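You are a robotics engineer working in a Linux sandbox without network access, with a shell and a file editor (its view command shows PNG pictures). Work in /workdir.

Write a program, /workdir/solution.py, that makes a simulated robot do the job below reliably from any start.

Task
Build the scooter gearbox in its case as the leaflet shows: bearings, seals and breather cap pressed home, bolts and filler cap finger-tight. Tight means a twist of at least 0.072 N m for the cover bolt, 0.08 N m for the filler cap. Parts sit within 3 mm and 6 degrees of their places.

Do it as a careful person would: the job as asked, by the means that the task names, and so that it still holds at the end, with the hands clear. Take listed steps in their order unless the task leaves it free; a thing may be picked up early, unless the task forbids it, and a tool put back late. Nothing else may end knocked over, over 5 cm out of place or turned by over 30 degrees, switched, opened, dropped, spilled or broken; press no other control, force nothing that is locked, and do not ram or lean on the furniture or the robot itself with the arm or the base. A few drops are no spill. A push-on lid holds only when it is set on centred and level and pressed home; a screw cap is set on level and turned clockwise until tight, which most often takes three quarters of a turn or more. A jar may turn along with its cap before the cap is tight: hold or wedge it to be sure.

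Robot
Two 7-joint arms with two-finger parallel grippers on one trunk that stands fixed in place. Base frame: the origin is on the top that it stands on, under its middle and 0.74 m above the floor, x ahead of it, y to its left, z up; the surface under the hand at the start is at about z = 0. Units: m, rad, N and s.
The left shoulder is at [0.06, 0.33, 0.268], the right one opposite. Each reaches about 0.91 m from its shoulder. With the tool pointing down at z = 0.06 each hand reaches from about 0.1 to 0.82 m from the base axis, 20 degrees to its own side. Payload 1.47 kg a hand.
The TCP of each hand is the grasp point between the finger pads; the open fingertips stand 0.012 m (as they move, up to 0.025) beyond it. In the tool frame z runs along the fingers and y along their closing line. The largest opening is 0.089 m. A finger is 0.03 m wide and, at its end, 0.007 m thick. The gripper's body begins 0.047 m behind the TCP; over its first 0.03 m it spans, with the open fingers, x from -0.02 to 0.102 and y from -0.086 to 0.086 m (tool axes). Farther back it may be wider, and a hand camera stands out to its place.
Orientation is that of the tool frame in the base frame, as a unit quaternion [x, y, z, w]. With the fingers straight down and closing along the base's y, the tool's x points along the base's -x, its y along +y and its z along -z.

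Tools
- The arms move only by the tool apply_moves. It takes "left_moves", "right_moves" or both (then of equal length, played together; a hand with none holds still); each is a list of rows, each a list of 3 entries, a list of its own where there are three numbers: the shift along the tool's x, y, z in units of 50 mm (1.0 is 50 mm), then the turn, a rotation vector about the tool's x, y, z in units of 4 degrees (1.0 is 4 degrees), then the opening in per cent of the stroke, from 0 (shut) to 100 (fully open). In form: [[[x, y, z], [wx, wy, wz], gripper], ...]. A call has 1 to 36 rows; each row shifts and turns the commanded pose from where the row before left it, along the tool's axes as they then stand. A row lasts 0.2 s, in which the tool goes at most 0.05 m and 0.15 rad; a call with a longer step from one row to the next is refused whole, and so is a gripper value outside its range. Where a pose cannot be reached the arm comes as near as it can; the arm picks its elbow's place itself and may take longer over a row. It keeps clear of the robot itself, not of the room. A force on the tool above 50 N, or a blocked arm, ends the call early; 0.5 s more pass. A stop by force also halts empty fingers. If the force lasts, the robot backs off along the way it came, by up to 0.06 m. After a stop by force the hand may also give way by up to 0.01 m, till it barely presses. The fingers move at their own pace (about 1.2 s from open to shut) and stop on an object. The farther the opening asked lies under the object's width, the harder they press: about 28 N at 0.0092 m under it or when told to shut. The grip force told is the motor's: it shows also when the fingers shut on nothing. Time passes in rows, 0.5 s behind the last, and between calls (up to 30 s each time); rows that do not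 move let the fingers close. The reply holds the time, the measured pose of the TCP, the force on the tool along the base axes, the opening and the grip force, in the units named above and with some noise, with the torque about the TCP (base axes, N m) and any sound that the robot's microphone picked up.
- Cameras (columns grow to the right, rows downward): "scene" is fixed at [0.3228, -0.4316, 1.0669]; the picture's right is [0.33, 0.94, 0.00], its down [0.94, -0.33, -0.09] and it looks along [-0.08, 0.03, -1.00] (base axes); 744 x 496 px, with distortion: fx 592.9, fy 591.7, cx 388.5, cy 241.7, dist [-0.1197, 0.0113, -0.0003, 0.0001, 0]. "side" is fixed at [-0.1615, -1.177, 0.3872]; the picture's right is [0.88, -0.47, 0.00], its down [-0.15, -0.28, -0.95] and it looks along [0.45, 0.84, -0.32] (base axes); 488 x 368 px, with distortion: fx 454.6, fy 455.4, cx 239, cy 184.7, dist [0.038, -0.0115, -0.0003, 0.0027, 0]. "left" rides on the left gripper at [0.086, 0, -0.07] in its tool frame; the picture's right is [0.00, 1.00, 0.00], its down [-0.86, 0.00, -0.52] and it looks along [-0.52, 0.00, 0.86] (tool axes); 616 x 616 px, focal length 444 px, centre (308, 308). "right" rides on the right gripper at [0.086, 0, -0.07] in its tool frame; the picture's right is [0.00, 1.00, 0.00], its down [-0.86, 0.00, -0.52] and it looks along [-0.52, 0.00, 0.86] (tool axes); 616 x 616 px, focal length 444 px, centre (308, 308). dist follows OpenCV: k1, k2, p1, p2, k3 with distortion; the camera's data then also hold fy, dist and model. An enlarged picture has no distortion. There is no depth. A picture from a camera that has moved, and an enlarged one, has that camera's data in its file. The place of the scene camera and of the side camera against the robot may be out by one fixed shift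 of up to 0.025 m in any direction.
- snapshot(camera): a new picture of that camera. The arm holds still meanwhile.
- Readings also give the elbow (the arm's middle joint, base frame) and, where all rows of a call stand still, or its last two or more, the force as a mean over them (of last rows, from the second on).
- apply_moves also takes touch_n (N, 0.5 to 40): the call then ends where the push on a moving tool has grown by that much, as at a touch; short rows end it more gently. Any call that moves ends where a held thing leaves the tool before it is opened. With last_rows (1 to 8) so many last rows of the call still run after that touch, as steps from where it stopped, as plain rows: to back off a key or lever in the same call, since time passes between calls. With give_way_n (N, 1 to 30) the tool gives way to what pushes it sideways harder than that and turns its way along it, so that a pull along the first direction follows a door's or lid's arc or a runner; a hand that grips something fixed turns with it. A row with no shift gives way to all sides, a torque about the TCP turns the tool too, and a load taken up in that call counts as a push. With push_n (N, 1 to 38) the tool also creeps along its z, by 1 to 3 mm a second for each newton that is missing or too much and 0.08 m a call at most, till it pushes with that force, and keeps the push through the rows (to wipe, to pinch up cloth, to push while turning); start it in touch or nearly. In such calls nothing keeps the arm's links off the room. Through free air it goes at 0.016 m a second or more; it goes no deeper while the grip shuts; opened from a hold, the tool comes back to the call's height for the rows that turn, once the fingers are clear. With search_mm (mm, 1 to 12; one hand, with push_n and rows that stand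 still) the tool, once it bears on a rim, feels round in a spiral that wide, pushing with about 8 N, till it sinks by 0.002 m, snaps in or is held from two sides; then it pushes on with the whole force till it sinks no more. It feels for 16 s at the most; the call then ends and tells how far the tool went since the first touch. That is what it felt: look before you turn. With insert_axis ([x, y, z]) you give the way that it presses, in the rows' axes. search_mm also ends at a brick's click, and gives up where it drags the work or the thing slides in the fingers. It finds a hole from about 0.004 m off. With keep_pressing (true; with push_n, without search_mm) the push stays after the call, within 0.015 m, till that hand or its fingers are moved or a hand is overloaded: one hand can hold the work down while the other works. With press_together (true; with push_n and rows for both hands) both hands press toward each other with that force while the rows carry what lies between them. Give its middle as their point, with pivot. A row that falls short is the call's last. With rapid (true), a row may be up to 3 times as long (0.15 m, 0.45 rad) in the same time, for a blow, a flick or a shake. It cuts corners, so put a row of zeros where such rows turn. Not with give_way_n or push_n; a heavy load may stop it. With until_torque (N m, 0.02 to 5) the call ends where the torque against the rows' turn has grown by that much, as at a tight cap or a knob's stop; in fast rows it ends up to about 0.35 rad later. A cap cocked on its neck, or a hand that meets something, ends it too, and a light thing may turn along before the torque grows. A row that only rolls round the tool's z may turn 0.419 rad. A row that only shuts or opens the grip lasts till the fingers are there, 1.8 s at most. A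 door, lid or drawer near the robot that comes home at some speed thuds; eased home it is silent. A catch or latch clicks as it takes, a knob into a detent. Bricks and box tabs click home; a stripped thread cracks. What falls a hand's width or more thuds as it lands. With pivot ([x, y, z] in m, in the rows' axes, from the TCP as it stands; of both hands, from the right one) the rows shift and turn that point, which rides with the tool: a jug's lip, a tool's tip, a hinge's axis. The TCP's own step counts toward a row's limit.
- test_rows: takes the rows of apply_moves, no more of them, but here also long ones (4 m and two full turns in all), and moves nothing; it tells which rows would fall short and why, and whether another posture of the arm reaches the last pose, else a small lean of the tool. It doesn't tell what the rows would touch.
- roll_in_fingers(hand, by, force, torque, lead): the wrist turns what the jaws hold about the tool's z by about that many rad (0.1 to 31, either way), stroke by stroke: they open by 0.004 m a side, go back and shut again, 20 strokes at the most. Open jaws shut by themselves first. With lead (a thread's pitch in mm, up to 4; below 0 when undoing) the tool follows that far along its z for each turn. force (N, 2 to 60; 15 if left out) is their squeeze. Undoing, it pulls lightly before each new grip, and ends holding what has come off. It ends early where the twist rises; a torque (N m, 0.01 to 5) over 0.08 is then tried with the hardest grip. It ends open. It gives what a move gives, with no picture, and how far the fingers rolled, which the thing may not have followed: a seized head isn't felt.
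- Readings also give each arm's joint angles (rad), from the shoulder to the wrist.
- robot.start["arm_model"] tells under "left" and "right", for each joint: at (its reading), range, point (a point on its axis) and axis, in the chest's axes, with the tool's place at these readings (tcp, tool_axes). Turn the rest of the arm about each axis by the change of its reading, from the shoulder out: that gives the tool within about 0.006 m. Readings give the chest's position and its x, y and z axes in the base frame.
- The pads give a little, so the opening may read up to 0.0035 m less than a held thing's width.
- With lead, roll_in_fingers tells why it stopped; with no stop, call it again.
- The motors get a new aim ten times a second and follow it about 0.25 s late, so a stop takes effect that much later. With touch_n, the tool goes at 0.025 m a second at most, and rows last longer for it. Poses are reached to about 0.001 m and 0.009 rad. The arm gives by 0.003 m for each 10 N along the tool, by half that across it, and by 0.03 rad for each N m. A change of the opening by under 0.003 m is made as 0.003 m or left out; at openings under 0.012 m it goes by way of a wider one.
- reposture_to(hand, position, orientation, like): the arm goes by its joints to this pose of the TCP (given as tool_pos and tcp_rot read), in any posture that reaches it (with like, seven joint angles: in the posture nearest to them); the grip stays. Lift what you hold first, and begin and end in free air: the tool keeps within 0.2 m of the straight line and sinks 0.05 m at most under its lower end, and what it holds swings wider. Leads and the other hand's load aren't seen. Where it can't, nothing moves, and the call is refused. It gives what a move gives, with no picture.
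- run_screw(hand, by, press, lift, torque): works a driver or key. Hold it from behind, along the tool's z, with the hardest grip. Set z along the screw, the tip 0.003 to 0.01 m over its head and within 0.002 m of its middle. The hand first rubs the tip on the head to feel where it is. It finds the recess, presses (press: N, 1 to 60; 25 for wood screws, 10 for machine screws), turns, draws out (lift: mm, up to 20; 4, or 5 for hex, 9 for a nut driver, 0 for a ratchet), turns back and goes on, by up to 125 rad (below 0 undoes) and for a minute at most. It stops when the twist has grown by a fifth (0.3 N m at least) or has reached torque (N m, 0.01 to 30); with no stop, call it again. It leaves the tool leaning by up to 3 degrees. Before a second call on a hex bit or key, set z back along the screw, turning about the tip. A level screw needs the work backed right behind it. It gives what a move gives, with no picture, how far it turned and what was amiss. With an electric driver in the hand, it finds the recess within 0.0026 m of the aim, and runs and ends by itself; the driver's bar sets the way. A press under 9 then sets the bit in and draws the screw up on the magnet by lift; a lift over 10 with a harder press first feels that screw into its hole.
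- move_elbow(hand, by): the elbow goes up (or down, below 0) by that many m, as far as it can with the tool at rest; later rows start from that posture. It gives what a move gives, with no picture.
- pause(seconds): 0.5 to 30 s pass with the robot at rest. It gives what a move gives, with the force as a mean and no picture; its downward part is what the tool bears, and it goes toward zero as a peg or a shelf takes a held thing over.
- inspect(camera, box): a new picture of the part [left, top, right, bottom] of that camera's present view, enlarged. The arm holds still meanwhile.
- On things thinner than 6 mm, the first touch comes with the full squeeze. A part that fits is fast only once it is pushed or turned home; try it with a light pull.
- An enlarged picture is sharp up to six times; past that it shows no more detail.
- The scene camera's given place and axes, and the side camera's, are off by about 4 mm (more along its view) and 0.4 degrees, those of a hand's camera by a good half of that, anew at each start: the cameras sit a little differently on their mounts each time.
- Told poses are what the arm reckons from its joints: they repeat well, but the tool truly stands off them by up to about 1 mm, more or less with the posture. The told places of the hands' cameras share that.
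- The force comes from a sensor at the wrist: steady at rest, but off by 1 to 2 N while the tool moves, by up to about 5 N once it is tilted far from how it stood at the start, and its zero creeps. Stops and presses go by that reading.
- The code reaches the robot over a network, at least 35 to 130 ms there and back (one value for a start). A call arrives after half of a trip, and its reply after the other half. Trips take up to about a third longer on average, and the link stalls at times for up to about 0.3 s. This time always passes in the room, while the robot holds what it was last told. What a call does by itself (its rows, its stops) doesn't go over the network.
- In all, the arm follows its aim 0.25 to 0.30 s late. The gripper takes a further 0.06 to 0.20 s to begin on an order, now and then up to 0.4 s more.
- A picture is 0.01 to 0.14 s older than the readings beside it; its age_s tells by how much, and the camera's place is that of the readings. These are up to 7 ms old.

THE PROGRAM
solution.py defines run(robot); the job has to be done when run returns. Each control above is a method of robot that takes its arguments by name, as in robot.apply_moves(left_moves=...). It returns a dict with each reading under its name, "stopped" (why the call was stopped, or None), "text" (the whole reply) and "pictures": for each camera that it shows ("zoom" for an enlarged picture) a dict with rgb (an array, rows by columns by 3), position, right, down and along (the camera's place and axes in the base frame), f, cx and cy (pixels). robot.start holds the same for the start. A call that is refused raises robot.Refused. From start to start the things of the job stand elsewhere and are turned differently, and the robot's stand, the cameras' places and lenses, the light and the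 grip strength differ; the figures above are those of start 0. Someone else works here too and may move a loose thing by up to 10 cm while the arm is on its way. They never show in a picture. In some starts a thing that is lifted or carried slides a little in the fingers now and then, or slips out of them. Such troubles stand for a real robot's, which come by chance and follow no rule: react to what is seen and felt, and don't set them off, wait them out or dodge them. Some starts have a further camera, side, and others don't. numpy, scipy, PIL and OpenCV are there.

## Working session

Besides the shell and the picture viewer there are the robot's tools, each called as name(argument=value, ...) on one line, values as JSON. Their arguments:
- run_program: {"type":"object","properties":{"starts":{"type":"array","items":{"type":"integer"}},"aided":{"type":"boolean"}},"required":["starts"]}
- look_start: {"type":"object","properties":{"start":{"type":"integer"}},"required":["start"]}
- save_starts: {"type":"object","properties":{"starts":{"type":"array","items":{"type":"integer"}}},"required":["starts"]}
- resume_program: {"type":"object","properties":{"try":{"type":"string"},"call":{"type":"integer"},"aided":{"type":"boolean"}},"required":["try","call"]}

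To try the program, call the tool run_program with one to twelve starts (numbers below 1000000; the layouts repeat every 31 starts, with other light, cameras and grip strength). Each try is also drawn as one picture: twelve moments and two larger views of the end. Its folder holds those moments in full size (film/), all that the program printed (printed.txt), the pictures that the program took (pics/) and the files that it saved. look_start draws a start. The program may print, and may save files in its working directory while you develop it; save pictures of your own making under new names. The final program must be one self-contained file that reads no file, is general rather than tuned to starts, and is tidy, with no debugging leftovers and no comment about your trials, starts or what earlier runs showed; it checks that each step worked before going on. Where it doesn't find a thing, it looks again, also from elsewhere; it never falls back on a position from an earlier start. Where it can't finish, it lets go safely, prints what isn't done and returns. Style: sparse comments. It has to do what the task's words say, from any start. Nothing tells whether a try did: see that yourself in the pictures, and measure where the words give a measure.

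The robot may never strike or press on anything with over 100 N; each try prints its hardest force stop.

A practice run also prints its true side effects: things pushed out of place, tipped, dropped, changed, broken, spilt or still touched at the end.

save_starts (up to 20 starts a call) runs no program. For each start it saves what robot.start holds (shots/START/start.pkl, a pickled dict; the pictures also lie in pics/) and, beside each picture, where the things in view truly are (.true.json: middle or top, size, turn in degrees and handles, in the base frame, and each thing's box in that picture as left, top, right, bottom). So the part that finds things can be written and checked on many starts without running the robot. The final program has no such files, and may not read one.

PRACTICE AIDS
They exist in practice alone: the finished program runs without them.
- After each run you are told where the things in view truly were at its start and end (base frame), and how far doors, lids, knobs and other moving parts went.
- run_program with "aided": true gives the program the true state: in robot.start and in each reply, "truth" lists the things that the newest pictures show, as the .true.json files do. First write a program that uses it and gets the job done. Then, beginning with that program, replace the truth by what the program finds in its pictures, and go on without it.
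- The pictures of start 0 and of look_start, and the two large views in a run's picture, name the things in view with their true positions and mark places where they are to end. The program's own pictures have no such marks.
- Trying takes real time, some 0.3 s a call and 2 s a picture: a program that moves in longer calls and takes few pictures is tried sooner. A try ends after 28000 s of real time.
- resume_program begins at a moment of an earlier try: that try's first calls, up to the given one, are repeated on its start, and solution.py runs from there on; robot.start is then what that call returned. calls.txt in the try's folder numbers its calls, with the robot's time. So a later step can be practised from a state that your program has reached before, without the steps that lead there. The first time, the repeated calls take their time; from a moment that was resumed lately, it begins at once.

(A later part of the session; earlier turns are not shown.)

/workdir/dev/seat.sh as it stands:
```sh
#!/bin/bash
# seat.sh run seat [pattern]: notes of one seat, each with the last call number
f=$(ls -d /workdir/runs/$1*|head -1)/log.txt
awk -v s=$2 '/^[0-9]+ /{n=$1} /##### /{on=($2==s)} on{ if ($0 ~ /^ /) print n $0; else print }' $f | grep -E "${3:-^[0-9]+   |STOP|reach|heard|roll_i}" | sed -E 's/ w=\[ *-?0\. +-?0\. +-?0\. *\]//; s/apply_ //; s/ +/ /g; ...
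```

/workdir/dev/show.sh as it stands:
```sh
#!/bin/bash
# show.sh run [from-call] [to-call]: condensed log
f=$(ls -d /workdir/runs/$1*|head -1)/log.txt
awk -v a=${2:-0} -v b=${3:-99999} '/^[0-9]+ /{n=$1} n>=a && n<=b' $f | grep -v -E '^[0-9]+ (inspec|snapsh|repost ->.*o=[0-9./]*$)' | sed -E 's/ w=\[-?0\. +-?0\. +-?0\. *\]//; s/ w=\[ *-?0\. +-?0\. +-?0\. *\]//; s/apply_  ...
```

```bash
cd /workdir && W=170 bash dev/show.sh 053_start766 104 141; echo ......; W=170 bash dev/show.sh 053_start766 296 312
```

```text
 locate [-0.24 -0.48 0.46] -0.13 0.74
105 r1 d=[ 0.4 -0.2 2.6] g=0.0 touch_n=6 -> t=153 p=[ 289.3 -422.9 55.6] yaw=89.8 tilt=[-0. -0.2] F=[-0.2 0.1 -0.4] T=[-0.01 -0.02 -0.01] o=34.3/27
 lined [-0.07 0.05 0.43]
106 r1 d=[-0. 0. 1.3] g=0.0 -> t=154 p=[ 289.4 -422.8 54.3] yaw=89.8 tilt=[-0. -0.2] F=[ 0. -0.2 -0.4] T=[ 0.03 0. -0.01] o=34.3/28
107 r1 d=[-0. 0. 1.3] g=0.0 -> t=155 p=[ 289.7 -423. 52.9] yaw=89.8 tilt=[-0. -0.3] F=[-0.2 -0.1 -0.3] T=[ 0.02 -0.03 -0.01] o=34.3/28
108 r1 d=[-0. 0. 1.3] g=0.0 -> t=155 p=[ 289.5 -422.7 52. ] yaw=89.8 tilt=[-0. -0.3] F=[-0.4 -0.2 0. ] T=[ 0.02 0. -0.02] o=34.3/28
109 r1 d=[-0. 0. 1.3] g=0.0 -> t=156 p=[ 289.4 -422.7 51.9] yaw=89.8 tilt=[ 0.2 -0.3] F=[-3.4 0.8 6.3] T=[ 0.05 -0.01 -0.03] o=34.3/28
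 fed 6.73 [-3.1 0.8 6.7]
110 r1 d=[-0.3 -0.1 -1.9] g=0.0 -> t=157 p=[ 289.4 -422.7 51.6] yaw=89.8 tilt=[-0. -0.2] F=[-0.3 -0.2 -0.4] T=[ 0.05 0.01 -0.01] o=34.3/28
111 r4 d=[ 0. -0. -6.6] g=0.0 -> t=158 p=[ 289.1 -422.5 58.5] yaw=89.8 tilt=[-0. -0.3] F=[-0.2 -0.1 -0.6] T=[ 0.03 -0.02 -0.02] o=34.3/28
 hold [-0.08 0.01 18.02] [-0.04 0.01 -0.03] 0.05 [-0.21 0.04] 1.00
113 r2 d=[-0.5 0. 3.3] w=[-0.1 -0.3 0. ] g=0.0 touch_n=6 -> t=159 p=[ 289.3 -422.5 55.3] yaw=89.8 tilt=[-0.1 0.2] F=[-0.2 -0.1 -0.6] T=[ 0.01 -0.02 -0.01] o=34.3/27
 lined [-0.09 -0.28 0.17]
114 r1 d=[ 0. -0. 1.3] g=0.0 -> t=160 p=[ 289.3 -422.7 54. ] yaw=89.8 tilt=[-0.1 0.2] F=[-0.1 -0.3 -0.5] T=[ 0.05 -0.01 -0.01] o=34.3/28
115 r1 d=[ 0. -0. 1.3] g=0.0 -> t=161 p=[ 289.5 -422.6 52.3] yaw=89.8 tilt=[-0.1 0.2] F=[-0.1 -0.2 -0.3] T=[ 0.02 -0.01 -0.01] o=34.3/27
116 r1 d=[ 0. -0. 1.3] g=0.0 -> t=162 p=[ 289.7 -422.8 52.2] yaw=89.8 tilt=[0. 0.2] F=[-1.2 -0.5 2.2] T=[ 0.02 -0.03 -0.02] o=34.3/28
117 r1 d=[0.1 0.2 1.3] g=0.0 -> t=162 p=[ 289.5 -423. 51.9] yaw=89.8 tilt=[0. 0.2] F=[-3.2 -0.2 6.3] T=[ 0.06 -0.06 0. ] o=34.3/28
 fed 6.77 [-2.9 -0.2 6.7]
118 r1 d=[ 0.7 -0.3 -2. ] g=0.0 -> t=163 p=[ 289.3 -422.9 51.2] yaw=89.8 tilt=[-0.1 0.2] F=[ 0. -0.3 -0.4] T=[ 0.05 0. -0.01] o=34.3/28
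119 r4 d=[-0. 0. -6.9] g=0.0 -> t=165 p=[ 289.9 -422.9 58.5] yaw=89.8 tilt=[-0.1 0.2] F=[-0.1 -0.2 -0.5] T=[ 0.02 -0.01 -0.02] o=34.3/28
 hold [-0.11 0.01 17.98] [-0.03 0.01 -0.07] 0.07 [-0.13 0.24] 1.00
121 r2 d=[1. 0. 3.7] w=[-0.2 0.1 0. ] g=0.0 touch_n=6 -> t=166 p=[ 290. -424.4 54.9] yaw=89.8 tilt=[0. 0.2] F=[-0.2 -0.1 -0.3] T=[ 0.02 -0.03 -0.01] o=34.3/28
 lined [ 0.67 -0.35 -0.18]
122 r1 d=[-0. 0. -3.] g=0.0 -> t=166 p=[ 289.7 -423.9 57.6] yaw=89.8 tilt=[-0.1 0.2] F=[-0.2 -0.1 -0.6] T=[ 0.02 -0.03 -0.01] o=34.3/28
123 r2 d=[-0.2 0.3 3. ] g=0.0 touch_n=6 -> t=168 p=[ 289.1 -423.3 55.2] yaw=89.8 tilt=[-0.1 0.2] F=[-0.2 -0.4 -0.6] T=[ 0.06 -0.03 -0.01] o=34.3/28
 lined [-0.27 0.79 0.12]
124 r1 d=[-0. 0. -3.] g=0.0 -> t=168 p=[ 289. -423.5 58.2] yaw=89.8 tilt=[-0.1 0.2] F=[ 0. -0.2 -0.7] T=[ 0.04 0.01 -0.02] o=34.3/29
125 r2 d=[ 0.4 -0.1 3. ] g=0.0 touch_n=6 -> t=169 p=[ 289.6 -424.2 55.4] yaw=89.8 tilt=[-0.1 0.2] F=[-0.1 0.2 -0.6] T=[-0.03 0.01 -0.01] o=34.3/28
 lined [ 0.23 -0.11 0.32]
126 r1 d=[ 0. -0. 1.3] g=0.0 -> t=170 p=[ 289.5 -424.1 53.7] yaw=89.8 tilt=[-0.1 0.2] F=[-0.1 -0.3 -0.6] T=[ 0.04 0. -0.01] o=34.3/28
127 r1 d=[ 0. -0. 1.3] g=0.0 -> t=171 p=[ 289.5 -424.1 52.7] yaw=89.8 tilt=[-0.1 0.2] F=[-0.6 0.8 1.6] T=[ 0.02 0.03 -0.02] o=34.3/28
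128 r1 d=[ 0. -0. 1.3] g=0.0 -> t=172 p=[ 289.5 -424. 52.5] yaw=89.8 tilt=[-0.1 0.2] F=[-0.9 1.1 2.5] T=[ 0. 0.03 -0.03] o=34.3/28
129 r1 d=[-0.2 0.1 1.3] g=0.0 -> t=172 p=[ 289.5 -423.7 51.3] yaw=89.8 tilt=[-0.1 0.2] F=[-2.2 1.8 5.1] T=[0.03 0. 0. ] o=34.3/28
130 r1 d=[-0.4 0.4 1.3] g=0.0 -> t=173 p=[ 289.5 -423.5 51.1] yaw=89.8 tilt=[-0.1 0.2] F=[-4.1 2.5 8.9] T=[ 0.04 0.01 -0.09] o=34.3/27
 fed 6.02 [-3.8 2.5 9.3]
131 r1 d=[-0.2 -0.7 -2.5] g=0.0 -> t=174 p=[ 289.5 -423.5 51. ] yaw=89.9 tilt=[-0.1 0.2] F=[-0.6 -0.1 0.8] T=[ 0.05 -0.04 -0.01] o=34.3/28
132 r4 d=[-0. 0. -7.1] g=0.0 -> t=175 p=[ 290.2 -423.2 58.3] yaw=89.9 tilt=[-0.1 0.2] F=[-0.2 -0.3 -0.6] T=[ 0.05 -0.02 -0.01] o=34.3/27
 wide 0.52 1.00
 hold [-0.16 0.03 17.94] [-0.5 0.05 -0.09] 0.42 [-6.71 1.3 ] 1.00
134 r2 d=[2.3 0.5 3.3] w=[-1.1 -6.6 0.1] g=0.0 touch_n=6 -> t=177 p=[ 288.7 -425.7 54.8] yaw=90.1 tilt=[-1.2 6.6] F=[-0.1 -0.2 -0.4] T=[ 0.03 -0.01 -0.01] o=34.3/27
 lined [-0.18 -0.1 0. ]
135 r1 d=[ 0.2 -0. 1.3] g=0.0 -> t=178 p=[ 289.1 -425.8 53.4] yaw=90.1 tilt=[-1.1 6.5] F=[-0.1 -0.1 -0.5] T=[ 0.02 -0.01 -0.01] o=34.3/28
136 r1 d=[ 0.2 -0. 1.3] g=0.0 -> t=179 p=[ 288.9 -425.9 52.4] yaw=90.1 tilt=[-1.1 6.5] F=[-0.2 -0.1 -0.2] T=[ 0.02 -0.05 -0.01] o=34.3/28
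137 r1 d=[ 0.2 -0. 1.3] g=0.0 -> t=179 p=[ 289.4 -425.7 51.5] yaw=90.1 tilt=[-1.1 6.5] F=[0.1 1.1 2.3] T=[ 0.04 -0.01 -0.02] o=34.3/28
138 r1 d=[-0.1 -0.1 1.3] g=0.0 -> t=180 p=[ 289.6 -425.3 50.7] yaw=90.1 tilt=[-1.2 6.6] F=[-0.1 1.8 3.5] T=[ 0.05 -0.03 -0.01] o=34.3/28
139 r1 d=[-0.2 -0.1 1.3] g=0.0 -> t=181 p=[ 289.5 -425.2 50. ] yaw=90.1 tilt=[-1. 6.5] F=[-1.2 0.9 4.1] T=[ 0.03 -0.06 -0.01] o=34.3/28
140 r1 d=[-0. 0.2 1.3] g=0.0 -> t=182 p=[ 289.4 -425.2 49.9] yaw=90.0 tilt=[-0.8 6.5] F=[-1.3 3.2 8.4] T=[ 0.05 -0.18 -0.01] o=34.3/28
 fed 5.10 [-1. 3.2 8.8]
141 r1 d=[-0.1 -0.5 -2.9] g=0.0 -> t=182 p=[ 289.4 -425.1 50. ] yaw=90.1 tilt=[-1.1 6.5] F=[0. 0.2 1.2] T=[ 0.03 -0.02 -0.01] o=34.3/28
......
 locate [-0.4 -0.57 0.26] -0.02 0.73
297 r1 d=[0.5 0.2 2.7] g=0.0 touch_n=6 -> t=358 p=[ 289.4 -422.3 54.9] yaw=90.0 tilt=[ 0. -0.3] F=[-0.1 -0.4 -0.5] T=[ 0.07 -0.02 0. ] o=34.3/28
 lined [ 0.22 0.47 -0.15]
298 r1 d=[ 0. 0. -3.] g=0.0 -> t=359 p=[ 289.3 -422.3 58. ] yaw=90.0 tilt=[ 0.1 -0.4] F=[ 0. -0.4 -0.4] T=[ 0.06 -0.01 -0.01] o=34.3/28
299 r2 d=[0.2 0.1 3. ] g=0.0 touch_n=6 -> t=360 p=[ 288.3 -422.5 55.3] yaw=89.8 tilt=[-0. -0.3] F=[ 0.1 -0.5 -0.5] T=[ 0.08 0.01 -0.01] o=34.3/28
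 lined [-0.88 0.27 0.25]
300 r1 d=[ 0. 0. -3.] g=0.0 -> t=361 p=[ 288.5 -422.5 57.3] yaw=90.0 tilt=[ 0.1 -0.4] F=[ 0.2 -0.2 -0.6] T=[ 0.03 0.02 -0.01] o=34.3/28
301 r2 d=[ 0.1 -0.4 3. ] g=0.0 touch_n=6 -> t=362 p=[ 289.5 -423.4 54.9] yaw=89.8 tilt=[ 0.1 -0.4] F=[ 0.4 -0.3 -0.9] T=[0.04 0.06 0. ] o=34.3/28
 lined [ 0.36 -0.67 -0.15]
302 r1 d=[ 0. 0. -3.] g=0.0 -> t=362 p=[ 289.5 -423.2 57.7] yaw=90.0 tilt=[ 0.1 -0.4] F=[ 0.1 -0.5 -0.5] T=[ 0.08 0.02 -0.01] o=34.3/28
303 r2 d=[-0.3 0.2 3. ] g=0.0 touch_n=6 -> t=363 p=[ 289.4 -422. 54.9] yaw=90.0 tilt=[ 0. -0.3] F=[ 0.2 -0.6 -0.3] T=[ 0.09 0.04 -0.01] o=34.3/28
 lined [ 0.22 0.77 -0.15]
304 r1 d=[ 0. 0. -3.] g=0.0 -> t=364 p=[ 289.5 -422.4 58.2] yaw=90.0 tilt=[ 0.1 -0.4] F=[ 0.1 -0.6 -0.6] T=[ 0.1 0.03 -0.01] o=34.3/28
305 r1 d=[-0. -0. 1.3] g=0.0 -> t=365 p=[ 289.2 -422.2 56.8] yaw=90.0 tilt=[ 0. -0.3] F=[ 0. -0.5 -0.6] T=[ 0.08 0.01 -0.01] o=34.3/29
306 r1 d=[-0. -0. 1.3] g=0.0 -> t=366 p=[ 288.8 -422.6 55.2] yaw=90.0 tilt=[ 0. -0.3] F=[ 0.3 -0.4 -0.5] T=[ 0.07 0.04 -0.01] o=34.3/28
307 r1 d=[-0. -0. 1.3] g=0.0 -> t=366 p=[ 288.7 -422.5 54.1] yaw=90.0 tilt=[ 0.1 -0.4] F=[ 0.3 -0.4 -0.4] T=[ 0.06 0.04 -0.01] o=34.3/28
308 r1 d=[-0. -0. 1.3] g=0.0 -> t=367 p=[ 288.9 -422.6 52.9] yaw=90.0 tilt=[ 0.1 -0.4] F=[ 0.2 -0.3 -0.6] T=[ 0.05 0.03 -0.01] o=34.3/28
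309 r1 d=[-0. -0. 1.3] g=0.0 -> t=368 p=[ 289. -422.6 51.5] yaw=90.0 tilt=[ 0. -0.3] F=[ 0.3 0. -0.3] T=[ 0.1 0.02 -0.01] o=34.3/28
310 r1 d=[-0. -0. 1.3] g=0.0 -> t=369 p=[ 289. -422.4 50.2] yaw=90.0 tilt=[ 0. -0.3] F=[ 0.3 -0.2 -0.6] T=[ 0.05 0. -0.01] o=34.3/28
311 r1 d=[-0. -0. 1.3] g=0.0 -> t=370 p=[ 289.1 -422.6 48.7] yaw=90.0 tilt=[ 0.1 -0.4] F=[ 0.4 -0.5 -0.4] T=[0.07 0.03 0. ] o=34.3/28
 fed 3.65 [ 0.4 -0.2 -0.1]
312 r2 d=[0. 0. 0.] g=37.3 -> t=370 p=[ 289.1 -422.8 48.7] yaw=90.0 tilt=[0. 0.2] F=[ 0.3 -0.5 0. ] T=[0.07 0.04 0. ] o=37.3/0
```

```bash
cd /workdir && W=170 bash dev/show.sh 053_start768 145 166; echo ....; W=170 bash dev/seat.sh 053_start768 2 '.' | tail -32
```

```text
 locate [ 0.4 -0.19 0.54] -0.03 0.80
146 r1 d=[ 0.3 -0.2 2.8] g=0.0 touch_n=6 -> t=221 p=[ 290.4 -477.4 56.6] yaw=89.7 tilt=[0. 0.2] F=[ 0.4 0.2 -0.8] T=[-0.01 0.04 0.01] o=39.1/26
 lined [0.17 0.51 0.4 ]
147 r1 d=[-0. -0. -3.] g=0.0 -> t=221 p=[ 290. -477.4 59.6] yaw=89.7 tilt=[0. 0.2] F=[ 0.1 0.1 -0.7] T=[-0.01 0.01 0. ] o=39.1/26
148 r2 d=[0.3 0.1 3. ] g=0.0 touch_n=6 -> t=222 p=[ 290.5 -477.8 56.9] yaw=89.7 tilt=[0. 0.2] F=[ 0.5 0.3 -1. ] T=[-0.04 0.06 0.01] o=39.1/27
 lined [0.27 0.11 0.7 ]
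149 r1 d=[0. 0. 1.3] g=0.0 -> t=223 p=[ 290.2 -477.5 55.4] yaw=89.7 tilt=[0. 0.2] F=[ 0.4 0. -0.6] T=[0.02 0.05 0.01] o=39.1/27
150 r1 d=[0. 0. 1.3] g=0.0 -> t=224 p=[ 290.4 -478. 54.1] yaw=89.7 tilt=[0. 0.2] F=[ 0.4 0.4 -1. ] T=[-0.04 0.05 0.01] o=39.1/27
151 r1 d=[0. 0. 1.3] g=0.0 -> t=225 p=[ 290.4 -477.8 52.9] yaw=89.7 tilt=[0. 0.2] F=[ 0.2 -0.1 -0.5] T=[0.01 0.06 0.01] o=39.1/27
152 r1 d=[0. 0. 1.3] g=0.0 -> t=226 p=[ 290.3 -477.8 52.9] yaw=89.7 tilt=[0.1 0.1] F=[-0.9 0.7 2.9] T=[0.04 0.06 0.02] o=39.1/26
153 r1 d=[-0.1 0.2 1.3] g=0.0 -> t=227 p=[ 290.3 -477.8 52.6] yaw=89.8 tilt=[0.2 0.1] F=[-3.5 2.8 8.1] T=[-0.03 0.01 0.05] o=39.1/26
 fed 6.40 [-3.6 2.7 8.9]
154 r1 d=[-0.2 -0.4 -2.9] g=0.0 -> t=228 p=[ 290.3 -477.7 52.5] yaw=89.7 tilt=[-0.1 0.1] F=[ 0.5 0.1 -0.9] T=[0. 0.08 0. ] o=39.1/27
155 r4 d=[-0. -0. -6.7] g=0.0 -> t=229 p=[ 290.4 -477.7 59.5] yaw=89.7 tilt=[-0.1 0.1] F=[ 0.4 0.1 -0.9] T=[-0.01 0.05 0.01] o=39.1/26
 hold [-0.69 0.03 17.99] [ 0.08 0.03 -0.18] 0.07 [-0.12 0.35] 0.98
157 r2 d=[-0.8 -0.1 3.2] w=[-0.4 -0.1 0. ] g=0.0 touch_n=6 -> t=230 p=[ 290.3 -476.7 56.9] yaw=89.7 tilt=[-0.5 0. ] F=[ 0.3 0.1 -0.9] T=[-0.01 0.04 0. ] o=39.1/27
 lined [-0.13 0.26 0.75]
158 r1 d=[ 0. -0. 1.3] g=0.0 -> t=231 p=[ 290.3 -476.8 55.1] yaw=89.7 tilt=[-0.5 0. ] F=[ 0.2 0.3 -0.9] T=[-0.03 0.03 0. ] o=39.1/26
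159 r1 d=[ 0. -0. 1.3] g=0.0 -> t=232 p=[ 290.4 -476.8 54. ] yaw=89.7 tilt=[-0.5 0. ] F=[ 0.4 0.3 -0.8] T=[-0.03 0.05 0. ] o=39.1/27
160 r1 d=[ 0. -0. 1.3] g=0.0 -> t=233 p=[ 290.3 -477. 53.1] yaw=89.7 tilt=[-0.3 0. ] F=[ 0.2 -0.9 0.6] T=[0.02 0.07 0. ] o=39.1/27
161 r1 d=[ 0.2 -0. 1.3] g=0.0 -> t=234 p=[ 290.2 -477.4 52.3] yaw=89.7 tilt=[-0.5 0.2] F=[-0.3 -0.2 2.1] T=[0. 0.11 0.03] o=39.1/27
162 r1 d=[ 0. -0. 1.3] g=0.0 -> t=235 p=[ 290.1 -477.7 51.9] yaw=89.7 tilt=[-0.5 0.2] F=[-1.6 -0.5 4.5] T=[0.05 0.1 0.05] o=39.1/27
163 r1 d=[0.1 0.3 1.3] g=0.0 -> t=236 p=[ 290.2 -478. 51.3] yaw=89.7 tilt=[-0.4 0.1] F=[-2.9 -0.4 6.7] T=[0.06 0.07 0.08] o=39.1/27
 fed 5.15 [-3. -0.5 7.5]
164 r2 d=[ 0.7 -0.1 -3. ] g=0.0 -> t=237 p=[ 290.1 -477.9 52. ] yaw=89.7 tilt=[-0.5 0.2] F=[ 0.8 0.2 -1. ] T=[-0.03 0.06 0. ] o=39.1/27
165 r4 d=[-0. 0. -7.1] g=0.0 -> t=238 p=[ 290.2 -477.8 58.8] yaw=89.7 tilt=[-0.5 0. ] F=[ 0.6 0.1 -0.8] T=[-0.01 0.08 0. ] o=39.1/27
 wide 0.47 0.99
 hold [-0.74 0.05 17.94] [ 0.75 0.1 -0.23] -0.37 [8.51 1.98] 0.99
....
350 r1 d=[-0. -0. -3.] g=0.0 -> t=419 p=[289.1 -475.8 57.9] yaw=90.0 tilt=[0.2 0. ] F=[0.2 -0.1 -0.8] T=[0.03 0.03 0.01] o=39.1/28
351 r1 d=[0. 0. 1.3] g=0.0 -> t=420 p=[289.5 -476.1 56. ] yaw=90.0 tilt=[0.2 0. ] F=[0.7 0.2 -0.6] T=[-0.02 0.1 0.01] o=39.1/29
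352 r1 d=[0. 0. 1.3] g=0.0 -> t=420 p=[289.7 -476.1 55. ] yaw=90.0 tilt=[0.2 0. ] F=[0.4 0.2 -0.5] T=[-0.02 0.06 0.01] o=39.1/28
353 r1 d=[0. 0. 1.3] g=0.0 -> t=421 p=[289.4 -476. 53.9] yaw=90.0 tilt=[0.2 0. ] F=[0.4 0. -0.7] T=[0.01 0.05 0.01] o=39.1/28
354 r1 d=[0. 0. 1.3] g=0.0 -> t=422 p=[289.4 -475.9 52.3] yaw=90.0 tilt=[0.2 0. ] F=[0.7 0.2 -0.6] T=[-0.03 0.09 0. ] o=39.1/28
355 r1 d=[0. 0. 1.3] g=0.0 -> t=423 p=[289.7 -476.2 51.6] yaw=90.0 tilt=[0.3 0. ] F=[1.2 0. -0.7] T=[-0.01 0.04 0. ] o=39.1/28
356 r1 d=[0. 0. 1.3] g=0.0 -> t=424 p=[289.8 -476. 50.1] yaw=90.0 tilt=[0.2 0. ] F=[1.1 -0.2 -0.6] T=[0.02 0.11 0. ] o=39.1/28
357 r1 d=[0. 0. 1.3] g=0.0 -> t=425 p=[289.8 -475.9 48.8] yaw=90.0 tilt=[0.2 0. ] F=[0.8 0.4 -0.6] T=[-0.06 0.07 0.01] o=39.1/28
358 r1 d=[0. 0. 1.3] g=0.0 -> t=426 p=[289.8 -475.9 48.4] yaw=90.0 tilt=[0.2 0. ] F=[0.4 0.8 2. ] T=[-0.04 0.18 -0.01] o=39.1/28
358 fed 3.31 [0. 0.3 2.8]
359 r1 d=[-1.1 -0. -0.7] g=0.0 -> t=427 p=[289.9 -475.6 48.5] yaw=89.8 tilt=[0.3 -0.2] F=[0.9 -2.5 -0.3] T=[-0.09 0.06 -0.01] o=39.1/28
360 r2 d=[0. 0. 0.] g=42.1 -> t=428 p=[289.7 -474.6 48.3] yaw=89.8 tilt=[0.2 -0.1] F=[0.6 0.4 -0.1] T=[-0.05 0.09 0. ] o=42.5/0
361 r4 d=[-0. -0.1 -16.5] g=42.1 -> t=429 p=[289.7 -474.7 65. ] yaw=89.8 tilt=[0.3 -0.2] F=[0.6 0.3 0.1] T=[-0.03 0.08 0. ] o=42.5/0
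362 r2 d=[0. 0. 0.] g=0.0 -> t=431 p=[289.7 -474.7 64.8] yaw=89.8 tilt=[0.3 -0.2] F=[0.6 0.4 0. ] T=[-0.05 0.09 0. ] o=0.0/21
363 r10 d=[1.4 -0.1 14.6] w=[-0.3 0.1 0. ] g=0.0 touch_n=4 -> t=433 p=[290.2 -476. 53.8] yaw=89.8 tilt=[0.2 -0.1] F=[0.4 0.2 0.5] T=[-0.02 0.08 0.01] o=0.0/21 STOP row 10
363 touch 1.52
364 r3 d=[-0. -0.1 3.9] g=0.0 -> t=435 p=[290.3 -476.1 53.7] yaw=89.8 tilt=[0.4 -0.2] F=[-1. 0.8 10. ] T=[0.04 0.17 -0.01] o=0.0/22
365 r2 d=[-0.1 0.1 1.8] g=0.0 -> t=436 p=[290.4 -476.1 53.6] yaw=89.8 tilt=[0.3 -0.2] F=[-3.6 2.5 16.2] T=[0.04 0.22 -0.02] o=0.0/22
365 press 1.32 [-3.6 2.5 16.2] False
366 r3 d=[-0.3 0.5 3.8] g=0.0 -> t=437 p=[290.4 -476.1 53.5] yaw=89.8 tilt=[0.3 -0.2] F=[-6.9 4.5 25.3] T=[0.08 0.31 -0.01] o=0.0/22
367 r2 d=[-0.6 1. 1.1] g=0.0 -> t=438 p=[290.4 -476. 53.4] yaw=89.9 tilt=[0.4 -0.4] F=[-7. 3.9 29.2] T=[0.07 0.3 0. ] o=0.0/22
367 press 1.12 [-7. 3.9 29.2] False
368 r3 d=[-0.5 1. 2.9] g=0.0 -> t=439 p=[289.9 -476.1 52.5] yaw=89.9 tilt=[0.4 -0.1] F=[-6.6 4.6 32.1] T=[0.23 0.31 0. ] o=0.0/22 || heard: snap
369 r2 d=[-0.6 0.9 2.1] g=0.0 -> t=440 p=[289.8 -476.1 52.5] yaw=89.8 tilt=[0.6 -0.2] F=[-7.6 4.6 39. ] T=[0.24 0.35 0. ] o=0.0/22
369 press 0.22 [-7.6 4.6 39. ] True
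370 r5 d=[1.4 -3.3 -14.4] g=0.0 -> t=442 p=[288.9 -475.1 52.4] yaw=89.9 tilt=[0.3 -0.2] F=[0.8 0.1 0.8] T=[0. 0.09 -0.01] o=0.0/21
371 r3 d=[-0. -0. -10.] g=0.0 -> t=443 p=[289.8 -474.7 62.5] yaw=89.9 tilt=[0.2 -0.2] F=[0.5 0.3 -0.3] T=[-0.03 0.07 0. ] o=0.0/21
372 r3 d=[-0. -0. -35.2] g=0.0 -> t=445 p=[289.3 -474.2 97. ] yaw=90.0 tilt=[0.2 -0.2] F=[0.6 0.4 -0.4] T=[-0.04 0.08 -0.01] o=0.0/21
373 inspec box=[232, 227, 380, 375]
373 sight large bearing [0.08 -0.29 0.1 ] [0.06 0.1 ] 1.00
374 r1 d=[0. 0. 0.] g=0.0 -> t=446 p=[289.5 -474.2 97.4] yaw=89.9 tilt=[0.3 -0.2] F=[0.8 0.4 0. ] T=[-0.04 0.11 0. ] o=0.0/21
===== s3 at call 374
```

```bash
cd /workdir && for a in "767 2" "770 2" "777 1"; do set -- $a; echo "== $a"; W=150 bash dev/seat.sh 053_start$1 $2 '.' | awk '/locate/{c++} c>=2' | head -30 | sed 's/g=0.0//; s/touch_n=6//; s/ o=.*//'; done
```

```text
== 767 2
142 locate [0.81 0.15 0.68] 0.07 0.81
143 r1 d=[0.2 -0.5 2.8]   -> t=218 p=[239.5 -476.5 57.4] yaw=90.0 tilt=[0. -0.3] F=[-0.1 0. -0.5] T=[0. -0.01 0. ]
143 lined [-0.61 0.38 0.72]
144 r1 d=[0. 0. -3.]  -> t=218 p=[239.6 -477.6 60.3] yaw=90.0 tilt=[0. -0.3] F=[-0.3 0. -0.7] T=[0.01 -0.04 0. ]
145 r2 d=[0.2 -0.3 3. ]   -> t=219 p=[239.7 -476.8 57.5] yaw=90.2 tilt=[0. -0.3] F=[0. -0.1 -0.5] T=[0.01 0.01 0. ]
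145 lined [-0.41 0.08 0.82]
146 r1 d=[0. 0. -3.]  -> t=220 p=[239.8 -476.9 60.3] yaw=90.2 tilt=[0. -0.3] F=[0. -0.1 -0.6] T=[0.01 0.02 0. ]
147 r2 d=[0. -0.2 3. ]   -> t=221 p=[240.1 -477.3 57.5] yaw=90.2 tilt=[0. -0.3] F=[-0.1 0. -0.5] T=[0. 0. 0.]
147 lined [-0.01 -0.42 0.82]
148 r1 d=[0. 0. -3.]  -> t=222 p=[240.3 -477.3 60.7] yaw=90.1 tilt=[0.1 -0.4] F=[0. -0.1 -0.5] T=[0. 0.01 0. ]
149 r2 d=[-0.2 -0. 3. ]   -> t=223 p=[240.1 -477.3 57.5] yaw=90.2 tilt=[0. -0.3] F=[0.1 0.1 -0.5] T=[-0.01 0.03 0. ]
149 lined [-0.01 -0.42 0.82]
150 r1 d=[0. 0. -3.]  -> t=224 p=[240.1 -477.4 60.2] yaw=90.2 tilt=[0.1 -0.4] F=[0. 0. -0.4] T=[-0.02 0.01 0. ]
151 r1 d=[-0. -0. 1.3]  -> t=225 p=[240.1 -477.4 58.8] yaw=90.1 tilt=[0. -0.3] F=[0.1 0. -0.4] T=[0. 0.03 0. ]
152 r1 d=[-0. -0. 1.3]  -> t=226 p=[240.2 -477.2 57.4] yaw=90.1 tilt=[0. -0.3] F=[0.1 -0.1 -0.6] T=[0.01 0.03 0. ]
153 r1 d=[-0. -0. 1.3]  -> t=226 p=[241.2 -476.9 56.4] yaw=90.2 tilt=[0.1 -0.4] F=[0. 0. -0.5] T=[0. 0.02 0. ]
154 r1 d=[-0. -0. 1.3]  -> t=227 p=[241.2 -477.2 55.1] yaw=90.2 tilt=[0. -0.3] F=[0. -0.1 -0.5] T=[0.02 0. 0. ]
155 r1 d=[-0. -0. 1.3]  -> t=228 p=[240.8 -476.7 53.8] yaw=90.0 tilt=[0. -0.3] F=[-0.2 -0.1 -0.3] T=[0.02 0.01 0. ]
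156 r1 d=[-0. -0. 1.3]  -> t=229 p=[240.8 -476.7 53.7] yaw=90.2 tilt=[0.1 -0.4] F=[-1.6 0.9 3.1] T=[0. 0. 0.01]
157 r1 d=[-0.2 0.3 1.3]  -> t=230 p=[240.7 -476.6 53.6] yaw=90.2 tilt=[0.1 -0.4] F=[-2.8 1.9 6. ] T=[0.02 -0.02 0.02]
157 fed 6.92 [-2.7 1.9 6.6]
158 r2 d=[-0.2 -0.3 -3. ]  -> t=231 p=[240.8 -476.7 54.3] yaw=90.2 tilt=[-0.1 -0.4] F=[0. 0.1 -0.5] T=[-0.02 0.01 0. ]
159 r3 d=[0. 0. -5.4]  -> t=232 p=[240.7 -476.6 59.9] yaw=90.2 tilt=[0.1 -0.4] F=[0.1 0. -0.6] T=[-0.01 0.01 -0.01]
160 inspec box=[207, 303, 408, 504]
160 hold [-0.12 -0.1 18.33] [-0.04 0. -0.03] 0.06 [-0.68 0.18] 1.00
161 r1 d=[-0.2 0.5 2.3] w=[-0.1 -0.8 0. ]   -> t=233 p=[240.7 -476.9 57.7] yaw=90.0 tilt=[-0.2 0.6] F=[0. 0. -0.6] T=[0. 0.01 0. ]
161 lined [0.48 -0.58 1.06]
162 r1 d=[-0. 0. -3.]  -> t=234 p=[240.3 -476.7 60.3] yaw=90.2 tilt=[-0.2 0.6] F=[0. 0.1 -0.6] T=[0. 0.02 0.01]
163 r2 d=[-0.3 0.2 3. ]   -> t=235 p=[240.2 -475.8 57. ] yaw=90.2 tilt=[-0.2 0.6] F=[0. 0.1 -0.5] T=[-0.02 0.01 0. ]
163 lined [-0.02 0.52 0.36]
== 770 2
185 locate [-0.13 0.09 0.3 ] -0.00 0.74
186 r1 d=[0.4 -0.3 2.5]   -> t=290 p=[289.8 -477.1 57.6] yaw=90.3 tilt=[-0.2 -0.5] F=[0. -0.6 -0.3] T=[0.08 0. 0.01]
186 lined [-0.48 0.15 1.64]
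187 r1 d=[0. 0. -3.]  -> t=291 p=[290.3 -477.3 60.2] yaw=90.3 tilt=[-0.2 -0.5] F=[0.2 -0.4 -1. ] T=[0.03 0.03 -0.01]
188 r2 d=[0.1 -0.2 3. ]   -> t=292 p=[290.1 -477.9 57.6] yaw=90.3 tilt=[-0.2 -0.5] F=[0.1 -0.8 -0.5] T=[0.11 0.02 0.01]
188 lined [-0.18 -0.65 1.64]
189 r1 d=[0. 0. -3.]  -> t=293 p=[289.7 -477.7 60.1] yaw=90.3 tilt=[-0.2 -0.5] F=[-0.1 -0.6 -0.4] T=[0.08 -0.01 0. ]
190 r2 d=[-0.3 -0.1 3. ]   -> t=294 p=[289.5 -476.6 57.6] yaw=90.3 tilt=[-0.2 -0.5] F=[0. -0.7 -0.5] T=[0.1 -0.01 0. ]
190 lined [-0.78 0.65 1.64]
191 r1 d=[0. 0. -3.]  -> t=295 p=[289.4 -476.6 60.2] yaw=90.3 tilt=[-0.2 -0.5] F=[-0.2 -0.6 -0.4] T=[0.09 -0.03 0. ]
192 r2 d=[0.3 -0.4 3. ]   -> t=296 p=[290.7 -477.5 56.6] yaw=90.3 tilt=[-0.2 -0.5] F=[0.1 -0.8 -0.3] T=[0.11 0. 0.01]
192 lined [0.42 -0.25 0.64]
193 r1 d=[0. 0. -3.]  -> t=297 p=[290.6 -477.3 60.2] yaw=90.3 tilt=[-0.2 -0.5] F=[-0.2 -0.8 -0.7] T=[0.12 -0.03 0. ]
194 r1 d=[-0. -0. 1.3]  -> t=297 p=[290.9 -477.4 58.9] yaw=90.3 tilt=[-0.2 -0.5] F=[-0.1 -0.9 -0.3] T=[0.14 -0.03 0. ]
195 r1 d=[-0. -0. 1.3]  -> t=298 p=[290.6 -477.2 57.6] yaw=90.3 tilt=[-0.2 -0.5] F=[-0.1 -0.7 -0.7] T=[0.1 -0.02 0.01]
196 r1 d=[-0. -0. 1.3]  -> t=299 p=[290.6 -477.2 56.1] yaw=90.3 tilt=[-0.2 -0.5] F=[0. -0.7 -0.4] T=[0.11 -0.01 0. ]
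197 r1 d=[-0. -0. 1.3]  -> t=300 p=[290.1 -477. 54.9] yaw=90.3 tilt=[-0.2 -0.5] F=[-0.2 -0.6 -0.6] T=[0.08 -0.04 0. ]
198 r1 d=[-0. -0. 1.3]  -> t=301 p=[290.3 -477.3 53.4] yaw=90.3 tilt=[-0.2 -0.5] F=[0. -0.7 -0.4] T=[0.09 0. 0. ]
199 r1 d=[-0. -0. 1.3]  -> t=301 p=[290.5 -477.5 53. ] yaw=90.3 tilt=[0. -0.5] F=[-0.7 -0.5 1.2] T=[0.1 -0.02 0.01]
200 r1 d=[-0. -0. 1.3]  -> t=302 p=[290.3 -477.5 52.8] yaw=90.3 tilt=[0. -0.5] F=[-2.9 0.6 6.4] T=[0.12 -0.08 0.02]
200 fed 6.84 [-2.9 1.2 6.9]
201 r2 d=[0.1 0.7 -2.9]  -> t=303 p=[290.4 -477.3 53.5] yaw=90.3 tilt=[-0.2 -0.5] F=[-0.1 -0.7 -0.6] T=[0.1 -0.01 0. ]
202 r3 d=[0. 0. -5.5]  -> t=304 p=[290.1 -477.6 59.7] yaw=90.3 tilt=[-0.2 -0.5] F=[0. -0.9 -0.4] T=[0.12 -0.01 0. ]
203 inspec box=[208, 304, 409, 505]
203 hold [-0.45 0.19 18.01] [0.02 0.01 -0.07] 0.04 [0.13 0.26] 1.00
204 r1 d=[-1. -0. 2.3] w=[-0.1 -0.1 -0. ]   -> t=305 p=[290. -476.6 56.9] yaw=90.3 tilt=[-0.2 -0. ] F=[-0.2 -0.8 -0.6] T=[0.12 -0.04 0. 
204 lined [-0.26 0. 0.97]
205 r1 d=[-0. -0. 1.3]  -> t=306 p=[289.8 -476.3 55.5] yaw=90.3 tilt=[-0.2 -0. ] F=[-0.3 -0.9 -0.5] T=[0.13 -0.05 0. ]
206 r1 d=[-0. -0. 1.3]  -> t=307 p=[289.6 -476.2 54.1] yaw=90.3 tilt=[-0.2 -0. ] F=[0. -0.8 -0.3] T=[0.12 -0.01 0.01]
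207 r1 d=[-0. -0. 1.3]  -> t=308 p=[290.1 -476.5 53.5] yaw=90.3 tilt=[-0.2 -0. ] F=[0.2 -1.2 0.3] T=[0.13 -0.01 0. ]
== 777 1
110 locate [-0.2 0.03 0.49] -0.07 0.74
111 r1 d=[0.1 -0.1 2.5] w=[-0. -0.1 0. ]   -> t=168 p=[289.6 -422.9 55.1] yaw=89.6 tilt=[-0.1 -0.2] F=[0.3 -0.1 -0.6] T=[0.01 0.06 0.02]
111 lined [-0.36 0.19 -0.21]
112 r1 d=[-0. 0. -3.]  -> t=169 p=[289.3 -422.9 58.3] yaw=89.6 tilt=[-0.1 -0.2] F=[0.6 0.3 -0.6] T=[-0.05 0.1 0.01]
113 r2 d=[0.1 -0.2 3. ]   -> t=170 p=[289.5 -422.7 54.7] yaw=89.7 tilt=[-0.2 -0.2] F=[0.3 0. -0.5] T=[0. 0.05 0.01]
113 lined [-0.5 0.43 -0.61]
114 r1 d=[-0. 0. -3.]  -> t=171 p=[289.7 -422.9 57.5] yaw=89.7 tilt=[-0.1 -0.2] F=[0.5 0.3 -0.7] T=[-0.04 0.09 0.01]
115 r2 d=[0.2 -0.3 3. ]   -> t=172 p=[289.8 -422.9 54.9] yaw=89.7 tilt=[-0.2 -0.2] F=[0.5 0.2 -0.8] T=[-0.02 0.08 0.01]
115 lined [-0.2 0.23 -0.41]
116 r1 d=[0. -0. 1.3]  -> t=173 p=[289.7 -422.8 53.5] yaw=89.7 tilt=[-0.1 -0.2] F=[0.2 0.4 -0.6] T=[-0.06 0.05 0.01]
117 r1 d=[0. -0. 1.3]  -> t=174 p=[290. -423.1 52.3] yaw=89.7 tilt=[-0.1 -0.2] F=[0.3 0.2 -0.8] T=[-0.03 0.06 0.01]
118 r1 d=[0. -0. 1.3]  -> t=175 p=[290.2 -423.1 51.9] yaw=89.7 tilt=[-0.1 -0.2] F=[-0.7 0.9 1. ] T=[-0.06 -0.01 0.01]
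119 r1 d=[-0.2 0.2 1.3]  -> t=175 p=[290.2 -423. 51.7] yaw=89.7 tilt=[-0. -0.2] F=[-2.9 1.5 6.1] T=[-0.06 -0.02 0.02]
119 fed 6.39 [-3.1 1.5 6.6]
120 r1 d=[-0.4 -0. -1.6]  -> t=176 p=[290. -422.9 51.4] yaw=89.6 tilt=[-0.2 -0.2] F=[-0.3 0. -0.8] T=[0.03 0. 0.01]
121 r4 d=[-0. 0. -6.9]  -> t=178 p=[290. -423. 57.7] yaw=89.6 tilt=[-0.1 -0.2] F=[0.4 0.3 -0.7] T=[-0.05 0.07 0.01]
122 inspec box=[216, 314, 399, 497]
122 hold [-0.27 -0.06 18.12] [0.01 0.03 -0.11] 0.07 [-0.58 0.13] 0.99
123 r2 d=[-0.4 0.2 3.4] w=[-0.1 -0.5 0. ]   -> t=179 p=[289.4 -421.9 54.8] yaw=89.6 tilt=[-0.2 0.3] F=[0.3 0.1 -0.9] T=[-0.01 0.05 0. ] 
123 lined [-0.62 0.53 -0.46]
124 r1 d=[-0. 0. -3.]  -> t=180 p=[289.5 -421.7 57.6] yaw=89.6 tilt=[-0.2 0.3] F=[0.3 0.2 -1.1] T=[-0.02 0.05 0. ]
125 r2 d=[0.3 -0.3 3. ]   -> t=181 p=[289.8 -422.4 55.3] yaw=89.6 tilt=[-0.2 0.3] F=[0.5 0. -0.4] T=[0.01 0.09 0.01]
125 lined [-0.22 0.03 0.04]
126 r1 d=[0. -0. 1.3]  -> t=182 p=[289.6 -422.3 53.5] yaw=89.7 tilt=[-0.3 0.3] F=[0.5 0.3 -0.6] T=[-0.04 0.09 0.01]
127 r1 d=[0. -0. 1.3]  -> t=183 p=[289.9 -422.6 52.3] yaw=89.7 tilt=[-0.2 0.3] F=[0.5 0. -0.7] T=[0. 0.08 0.01]
128 r1 d=[0. -0. 1.3]  -> t=184 p=[290.1 -422.8 51.5] yaw=89.6 tilt=[-0.2 0.3] F=[-0.1 -0.6 0.7] T=[-0.02 0.04 0. ]
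129 r1 d=[0. -0. 1.3]  -> t=184 p=[290. -422.8 49.2] yaw=89.7 tilt=[-0.2 0.3] F=[0.4 -0.2 -0.4] T=[-0.04 0.07 0.01]
129 fed 3.94 [0.2 -0.2 0.1]
130 r2 d=[0. 0. 0.] g=37.8 -> t=186 p=[290. -423. 49.2] yaw=89.6 tilt=[-0.3 0.8] F=[0.5 0.3 -0.1] T=[-0.03 0.09 0.01]
131 r4 d=[-0.2 0. -16. ] g=37.8 -> t=187 p=[290. -422.9 65.6] yaw=89.7 tilt=[-0.2 0.7] F=[0.6 -0.5 -0.4] T=[0.07 0.1 0.01]
```

```bash
cd /workdir && W=200 bash dev/seat.sh 053_start770 4 | head -30; echo; W=200 bash dev/seat.sh 053_start767 12 | head -50; grep -h "look input shaft\|look output shaft" runs/053*/log.txt | sed 's/ \+/ /g'
```

```text
255 ##### 4 input shaft
255 found [533.06 -546.87 47. ] 0.00
255 usual 14.50 0.00
259 look input shaft [23.55 18.99 0.01] 0.01 0.01 0.22
259 TROUBLE the input shaft is no longer where it was
290 missing [] [1.03 1. 0.96]
290 found [475.54 -311.63 47. ] 0.00
290 usual 15.00 0.00
294 look input shaft [0.1 0.27 0.03] 0.03 0.57 0.93
297 grip 14.80 [-0.07 -0.21 -0.33] [-0.3 -0.7 0.3]
298 ref [-0.09 0.13 -3.53] [0.32 0.16 -3.82] [0.35 0.16 -3.84] [-0.67 -0.08] 0.76 0.76
299 carry [32. 32. 32. 32. 78. 78. 78. 78.] -39.98
301 hold [0.32 0.16 -3.82] [-0.04 0. 0.03] -0.00 [-0.7 -0.07] 0.98
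302 locate [-0.16 -0.2 0.17] 0.02 0.68
304 hold [0.33 0.16 -3.82] [-0.17 0.01 0.14] -0.01 [-0.77 -0.01] 0.76
305 locate [0.27 -0.14 0.05] -0.01 0.58
306 lined [-0.07 0.46 -0.48]
308 lined [-0.4 -0.15 -0.88]
310 lined [-0.6 0.35 -0.88]
312 lined [-0.8 0.15 -0.68]
324 fed 0.42 [-2.2 0.5 7.1]
329 sight input shaft [0.26 0.1 0.13] [0.05 -0.49] 1.00

560 ##### 12 bolt
560 found [410.1 -633.19 18. ] 0.00
560 usual 13.20 0.00
567 look bolt [1.48 -1.48 0.01] 0.01 0.48 0.67
570 grip 12.80 [0.66 0.25 0.29] [0.1 0. 0.2]
571 ref [0. -0.63 18.59] [0.87 -0.1 18.59] [0.7 -0.11 18.78] [3.73 1.95] 0.73 0.73
580 hold [0.87 -0.1 18.59] [-0.04 -0. 0.19] -0.10 [4.95 1.14] 0.80
580 TROUBLE the bolt hangs askew in the fingers
581 carry [123. 123. 123. 123. 123. 123. 123. 123. 123. 123. 123. 123. 123. 123. 123. 123. 123. 123. 123. 123. 123. 123. 123. 123. 123. 123. 123. 123. 123.] 0.99
583 hold [0.95 -0.11 18.66] [-0.12 0.01 -0.01] 0.09 [3.67 1.21] 0.74
584 lined [0.28 -0.29 -0.1 ]
586 lined [0.48 -0.29 -0.9 ]
588 lined [0.28 0.21 -0.5 ]
592 fed 16.20 [-0.6 0.3 4.2]
595 hold [0.88 -0.09 18.6 ] [-0.06 0.01 0.01] 0.03 [3.05 0.9 ] 0.83
596 lined [0.44 0.11 -0.4 ]
598 lined [0.55 0.21 -0.1 ]
600 lined [-0.15 -0.09 -0.4 ]
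616 fed 0.70 [-0.6 0.4 4.8]
620 found [411.45 -634.61 18.01] 0.48
620 usual 12.17 0.48
624 look bolt [1.96 -2.06 0.15] 0.16 0.60 0.93
627 grip 12.80 [-0.39 -0.61 0.84] [0.1 0.3 0.3]
628 ref [-0.5 -0.55 19.14] [-0.26 -0.1 19.14] [-0.54 -0.1 19.45] [-0.86 1.69] 0.79 0.82
637 hold [-0.26 -0.1 19.14] [-0.06 -0. 0.09] -0.02 [-0.73 1.21] 0.88
638 locate [0.88 -0.47 0.16] 0.02 0.90
640 hold [-0.24 -0.1 19.16] [-0.1 -0. 0.11] -0.00 [-0.63 1.08] 0.87
641 locate [1. -0.74 0.24] 0.03 0.88
642 lined [-0.24 -0.29 -0.52]
649 fed 17.78 [-0.1 -0.1 0.1]
656 fed 8.08 [-1.2 -0.3 9.3]
658 roll_i by=13 force=15 torque=0.1 lead=1.25 -> t=878 p=[205.3 -343. 106.4] yaw=89.7 tilt=[-1.3 0.3] F=[0.6 0.3 0.1] T=[-0.03 0.11 0. ] o=20.0/0 || fingers rolled: 13.003 strokes: 5
660 sight bolt [0.09 -0.46 5.49] [-0.05 0.59] 0.82
662 roll_i by=13 force=15 torque=0.1 lead=1.25 -> t=931 p=[205.1 -343.2 104.9] yaw=124.6 tilt=[-0.3 0. ] F=[0.5 0.3 0.3] T=[-0.04 0.09 -0.01] o=20.0/0 || fingers rolled: 13.003 strokes: 6
664 sight bolt [1.16 -0.48 3.57] [0.94 0.32] 0.77
666 roll_i by=13 force=15 torque=0.1 lead=1.25 -> t=990 p=[205. -343.1 100.9] yaw=-144.5 tilt=[-0.2 0.2] F=[0.3 0.3 0.4] T=[-0.03 0.05 -0.01] o=20.0/0 STOP the twist at the wrist rose to the torque as
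668 sight bolt [0.85 1.59 0.91] [-0.11 0.76] 0.84
681 twists -0.01 [0.11 0.11 0.1 0.15 0.11 0.17 0.2 0.08 0.16 0.17 0.19] 13.60
685 sight bolt [0.83 0.92 0.73] [0.86 -1.61] 0.84
 look output shaft [ 0.06 -1.31 0.03] 0.03 0.11 0.88
 look input shaft [ 0.22 -0.41 -0.01] -0.01 0.61 0.93
 look output shaft [ 0.22 -0.61 0.07] 0.07 0.14 0.95
 look input shaft [ 1.1 -0.59 0.03] 0.03 0.62 0.93
 look output shaft [ 0.43 -2.56 0.14] 0.14 0.12 0.86
 look input shaft [0.8 0.81 0.04] 0.04 0.70 0.93
 look output shaft [-1.77 3.07 0.13] 0.13 0.22 0.86
 look input shaft [-1.79 1.7 0.03] 0.03 0.62 0.88
 look output shaft [-0.31 -1.03 0.11] 0.11 0.18 0.92
 look input shaft [23.55 18.99 0.01] 0.01 0.01 0.22
 look input shaft [0.1 0.27 0.03] 0.03 0.57 0.93
 look output shaft [-0.36 -1.2 0.06] 0.06 0.17 0.91
 look input shaft [-0.67 -2.11 0.05] 0.05 0.68 0.83
 look output shaft [-2.88 1.92 0.1 ] 0.10 0.15 0.90
 look input shaft [-3.86 1.54 0. ] 0.00 0.55 0.90
 look output shaft [-0.17 -0.09 0.11] 0.11 0.14 0.97
 look input shaft [-0.34 0.69 0.01] 0.01 0.54 0.86
 look output shaft [-2.63 1.57 0.13] 0.13 0.15 0.86
 look input shaft [0.73 1.89 0. ] 0.00 0.62 0.95
 look output shaft [1.51 2.04 0.14] 0.14 0.14 0.89
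 look input shaft [-0.98 -2.26 0.03] 0.03 0.62 0.93
 look output shaft [-0.68 -0.92 0.1 ] 0.10 0.05 0.88
 look input shaft [-1.95 0.1 0.03] 0.03 0.65 1.00
 look output shaft [-0.05 4.49 0.13] 0.13 0.13 0.93
 look input shaft [-0.96 3.15 0.02] 0.02 0.61 0.95
```

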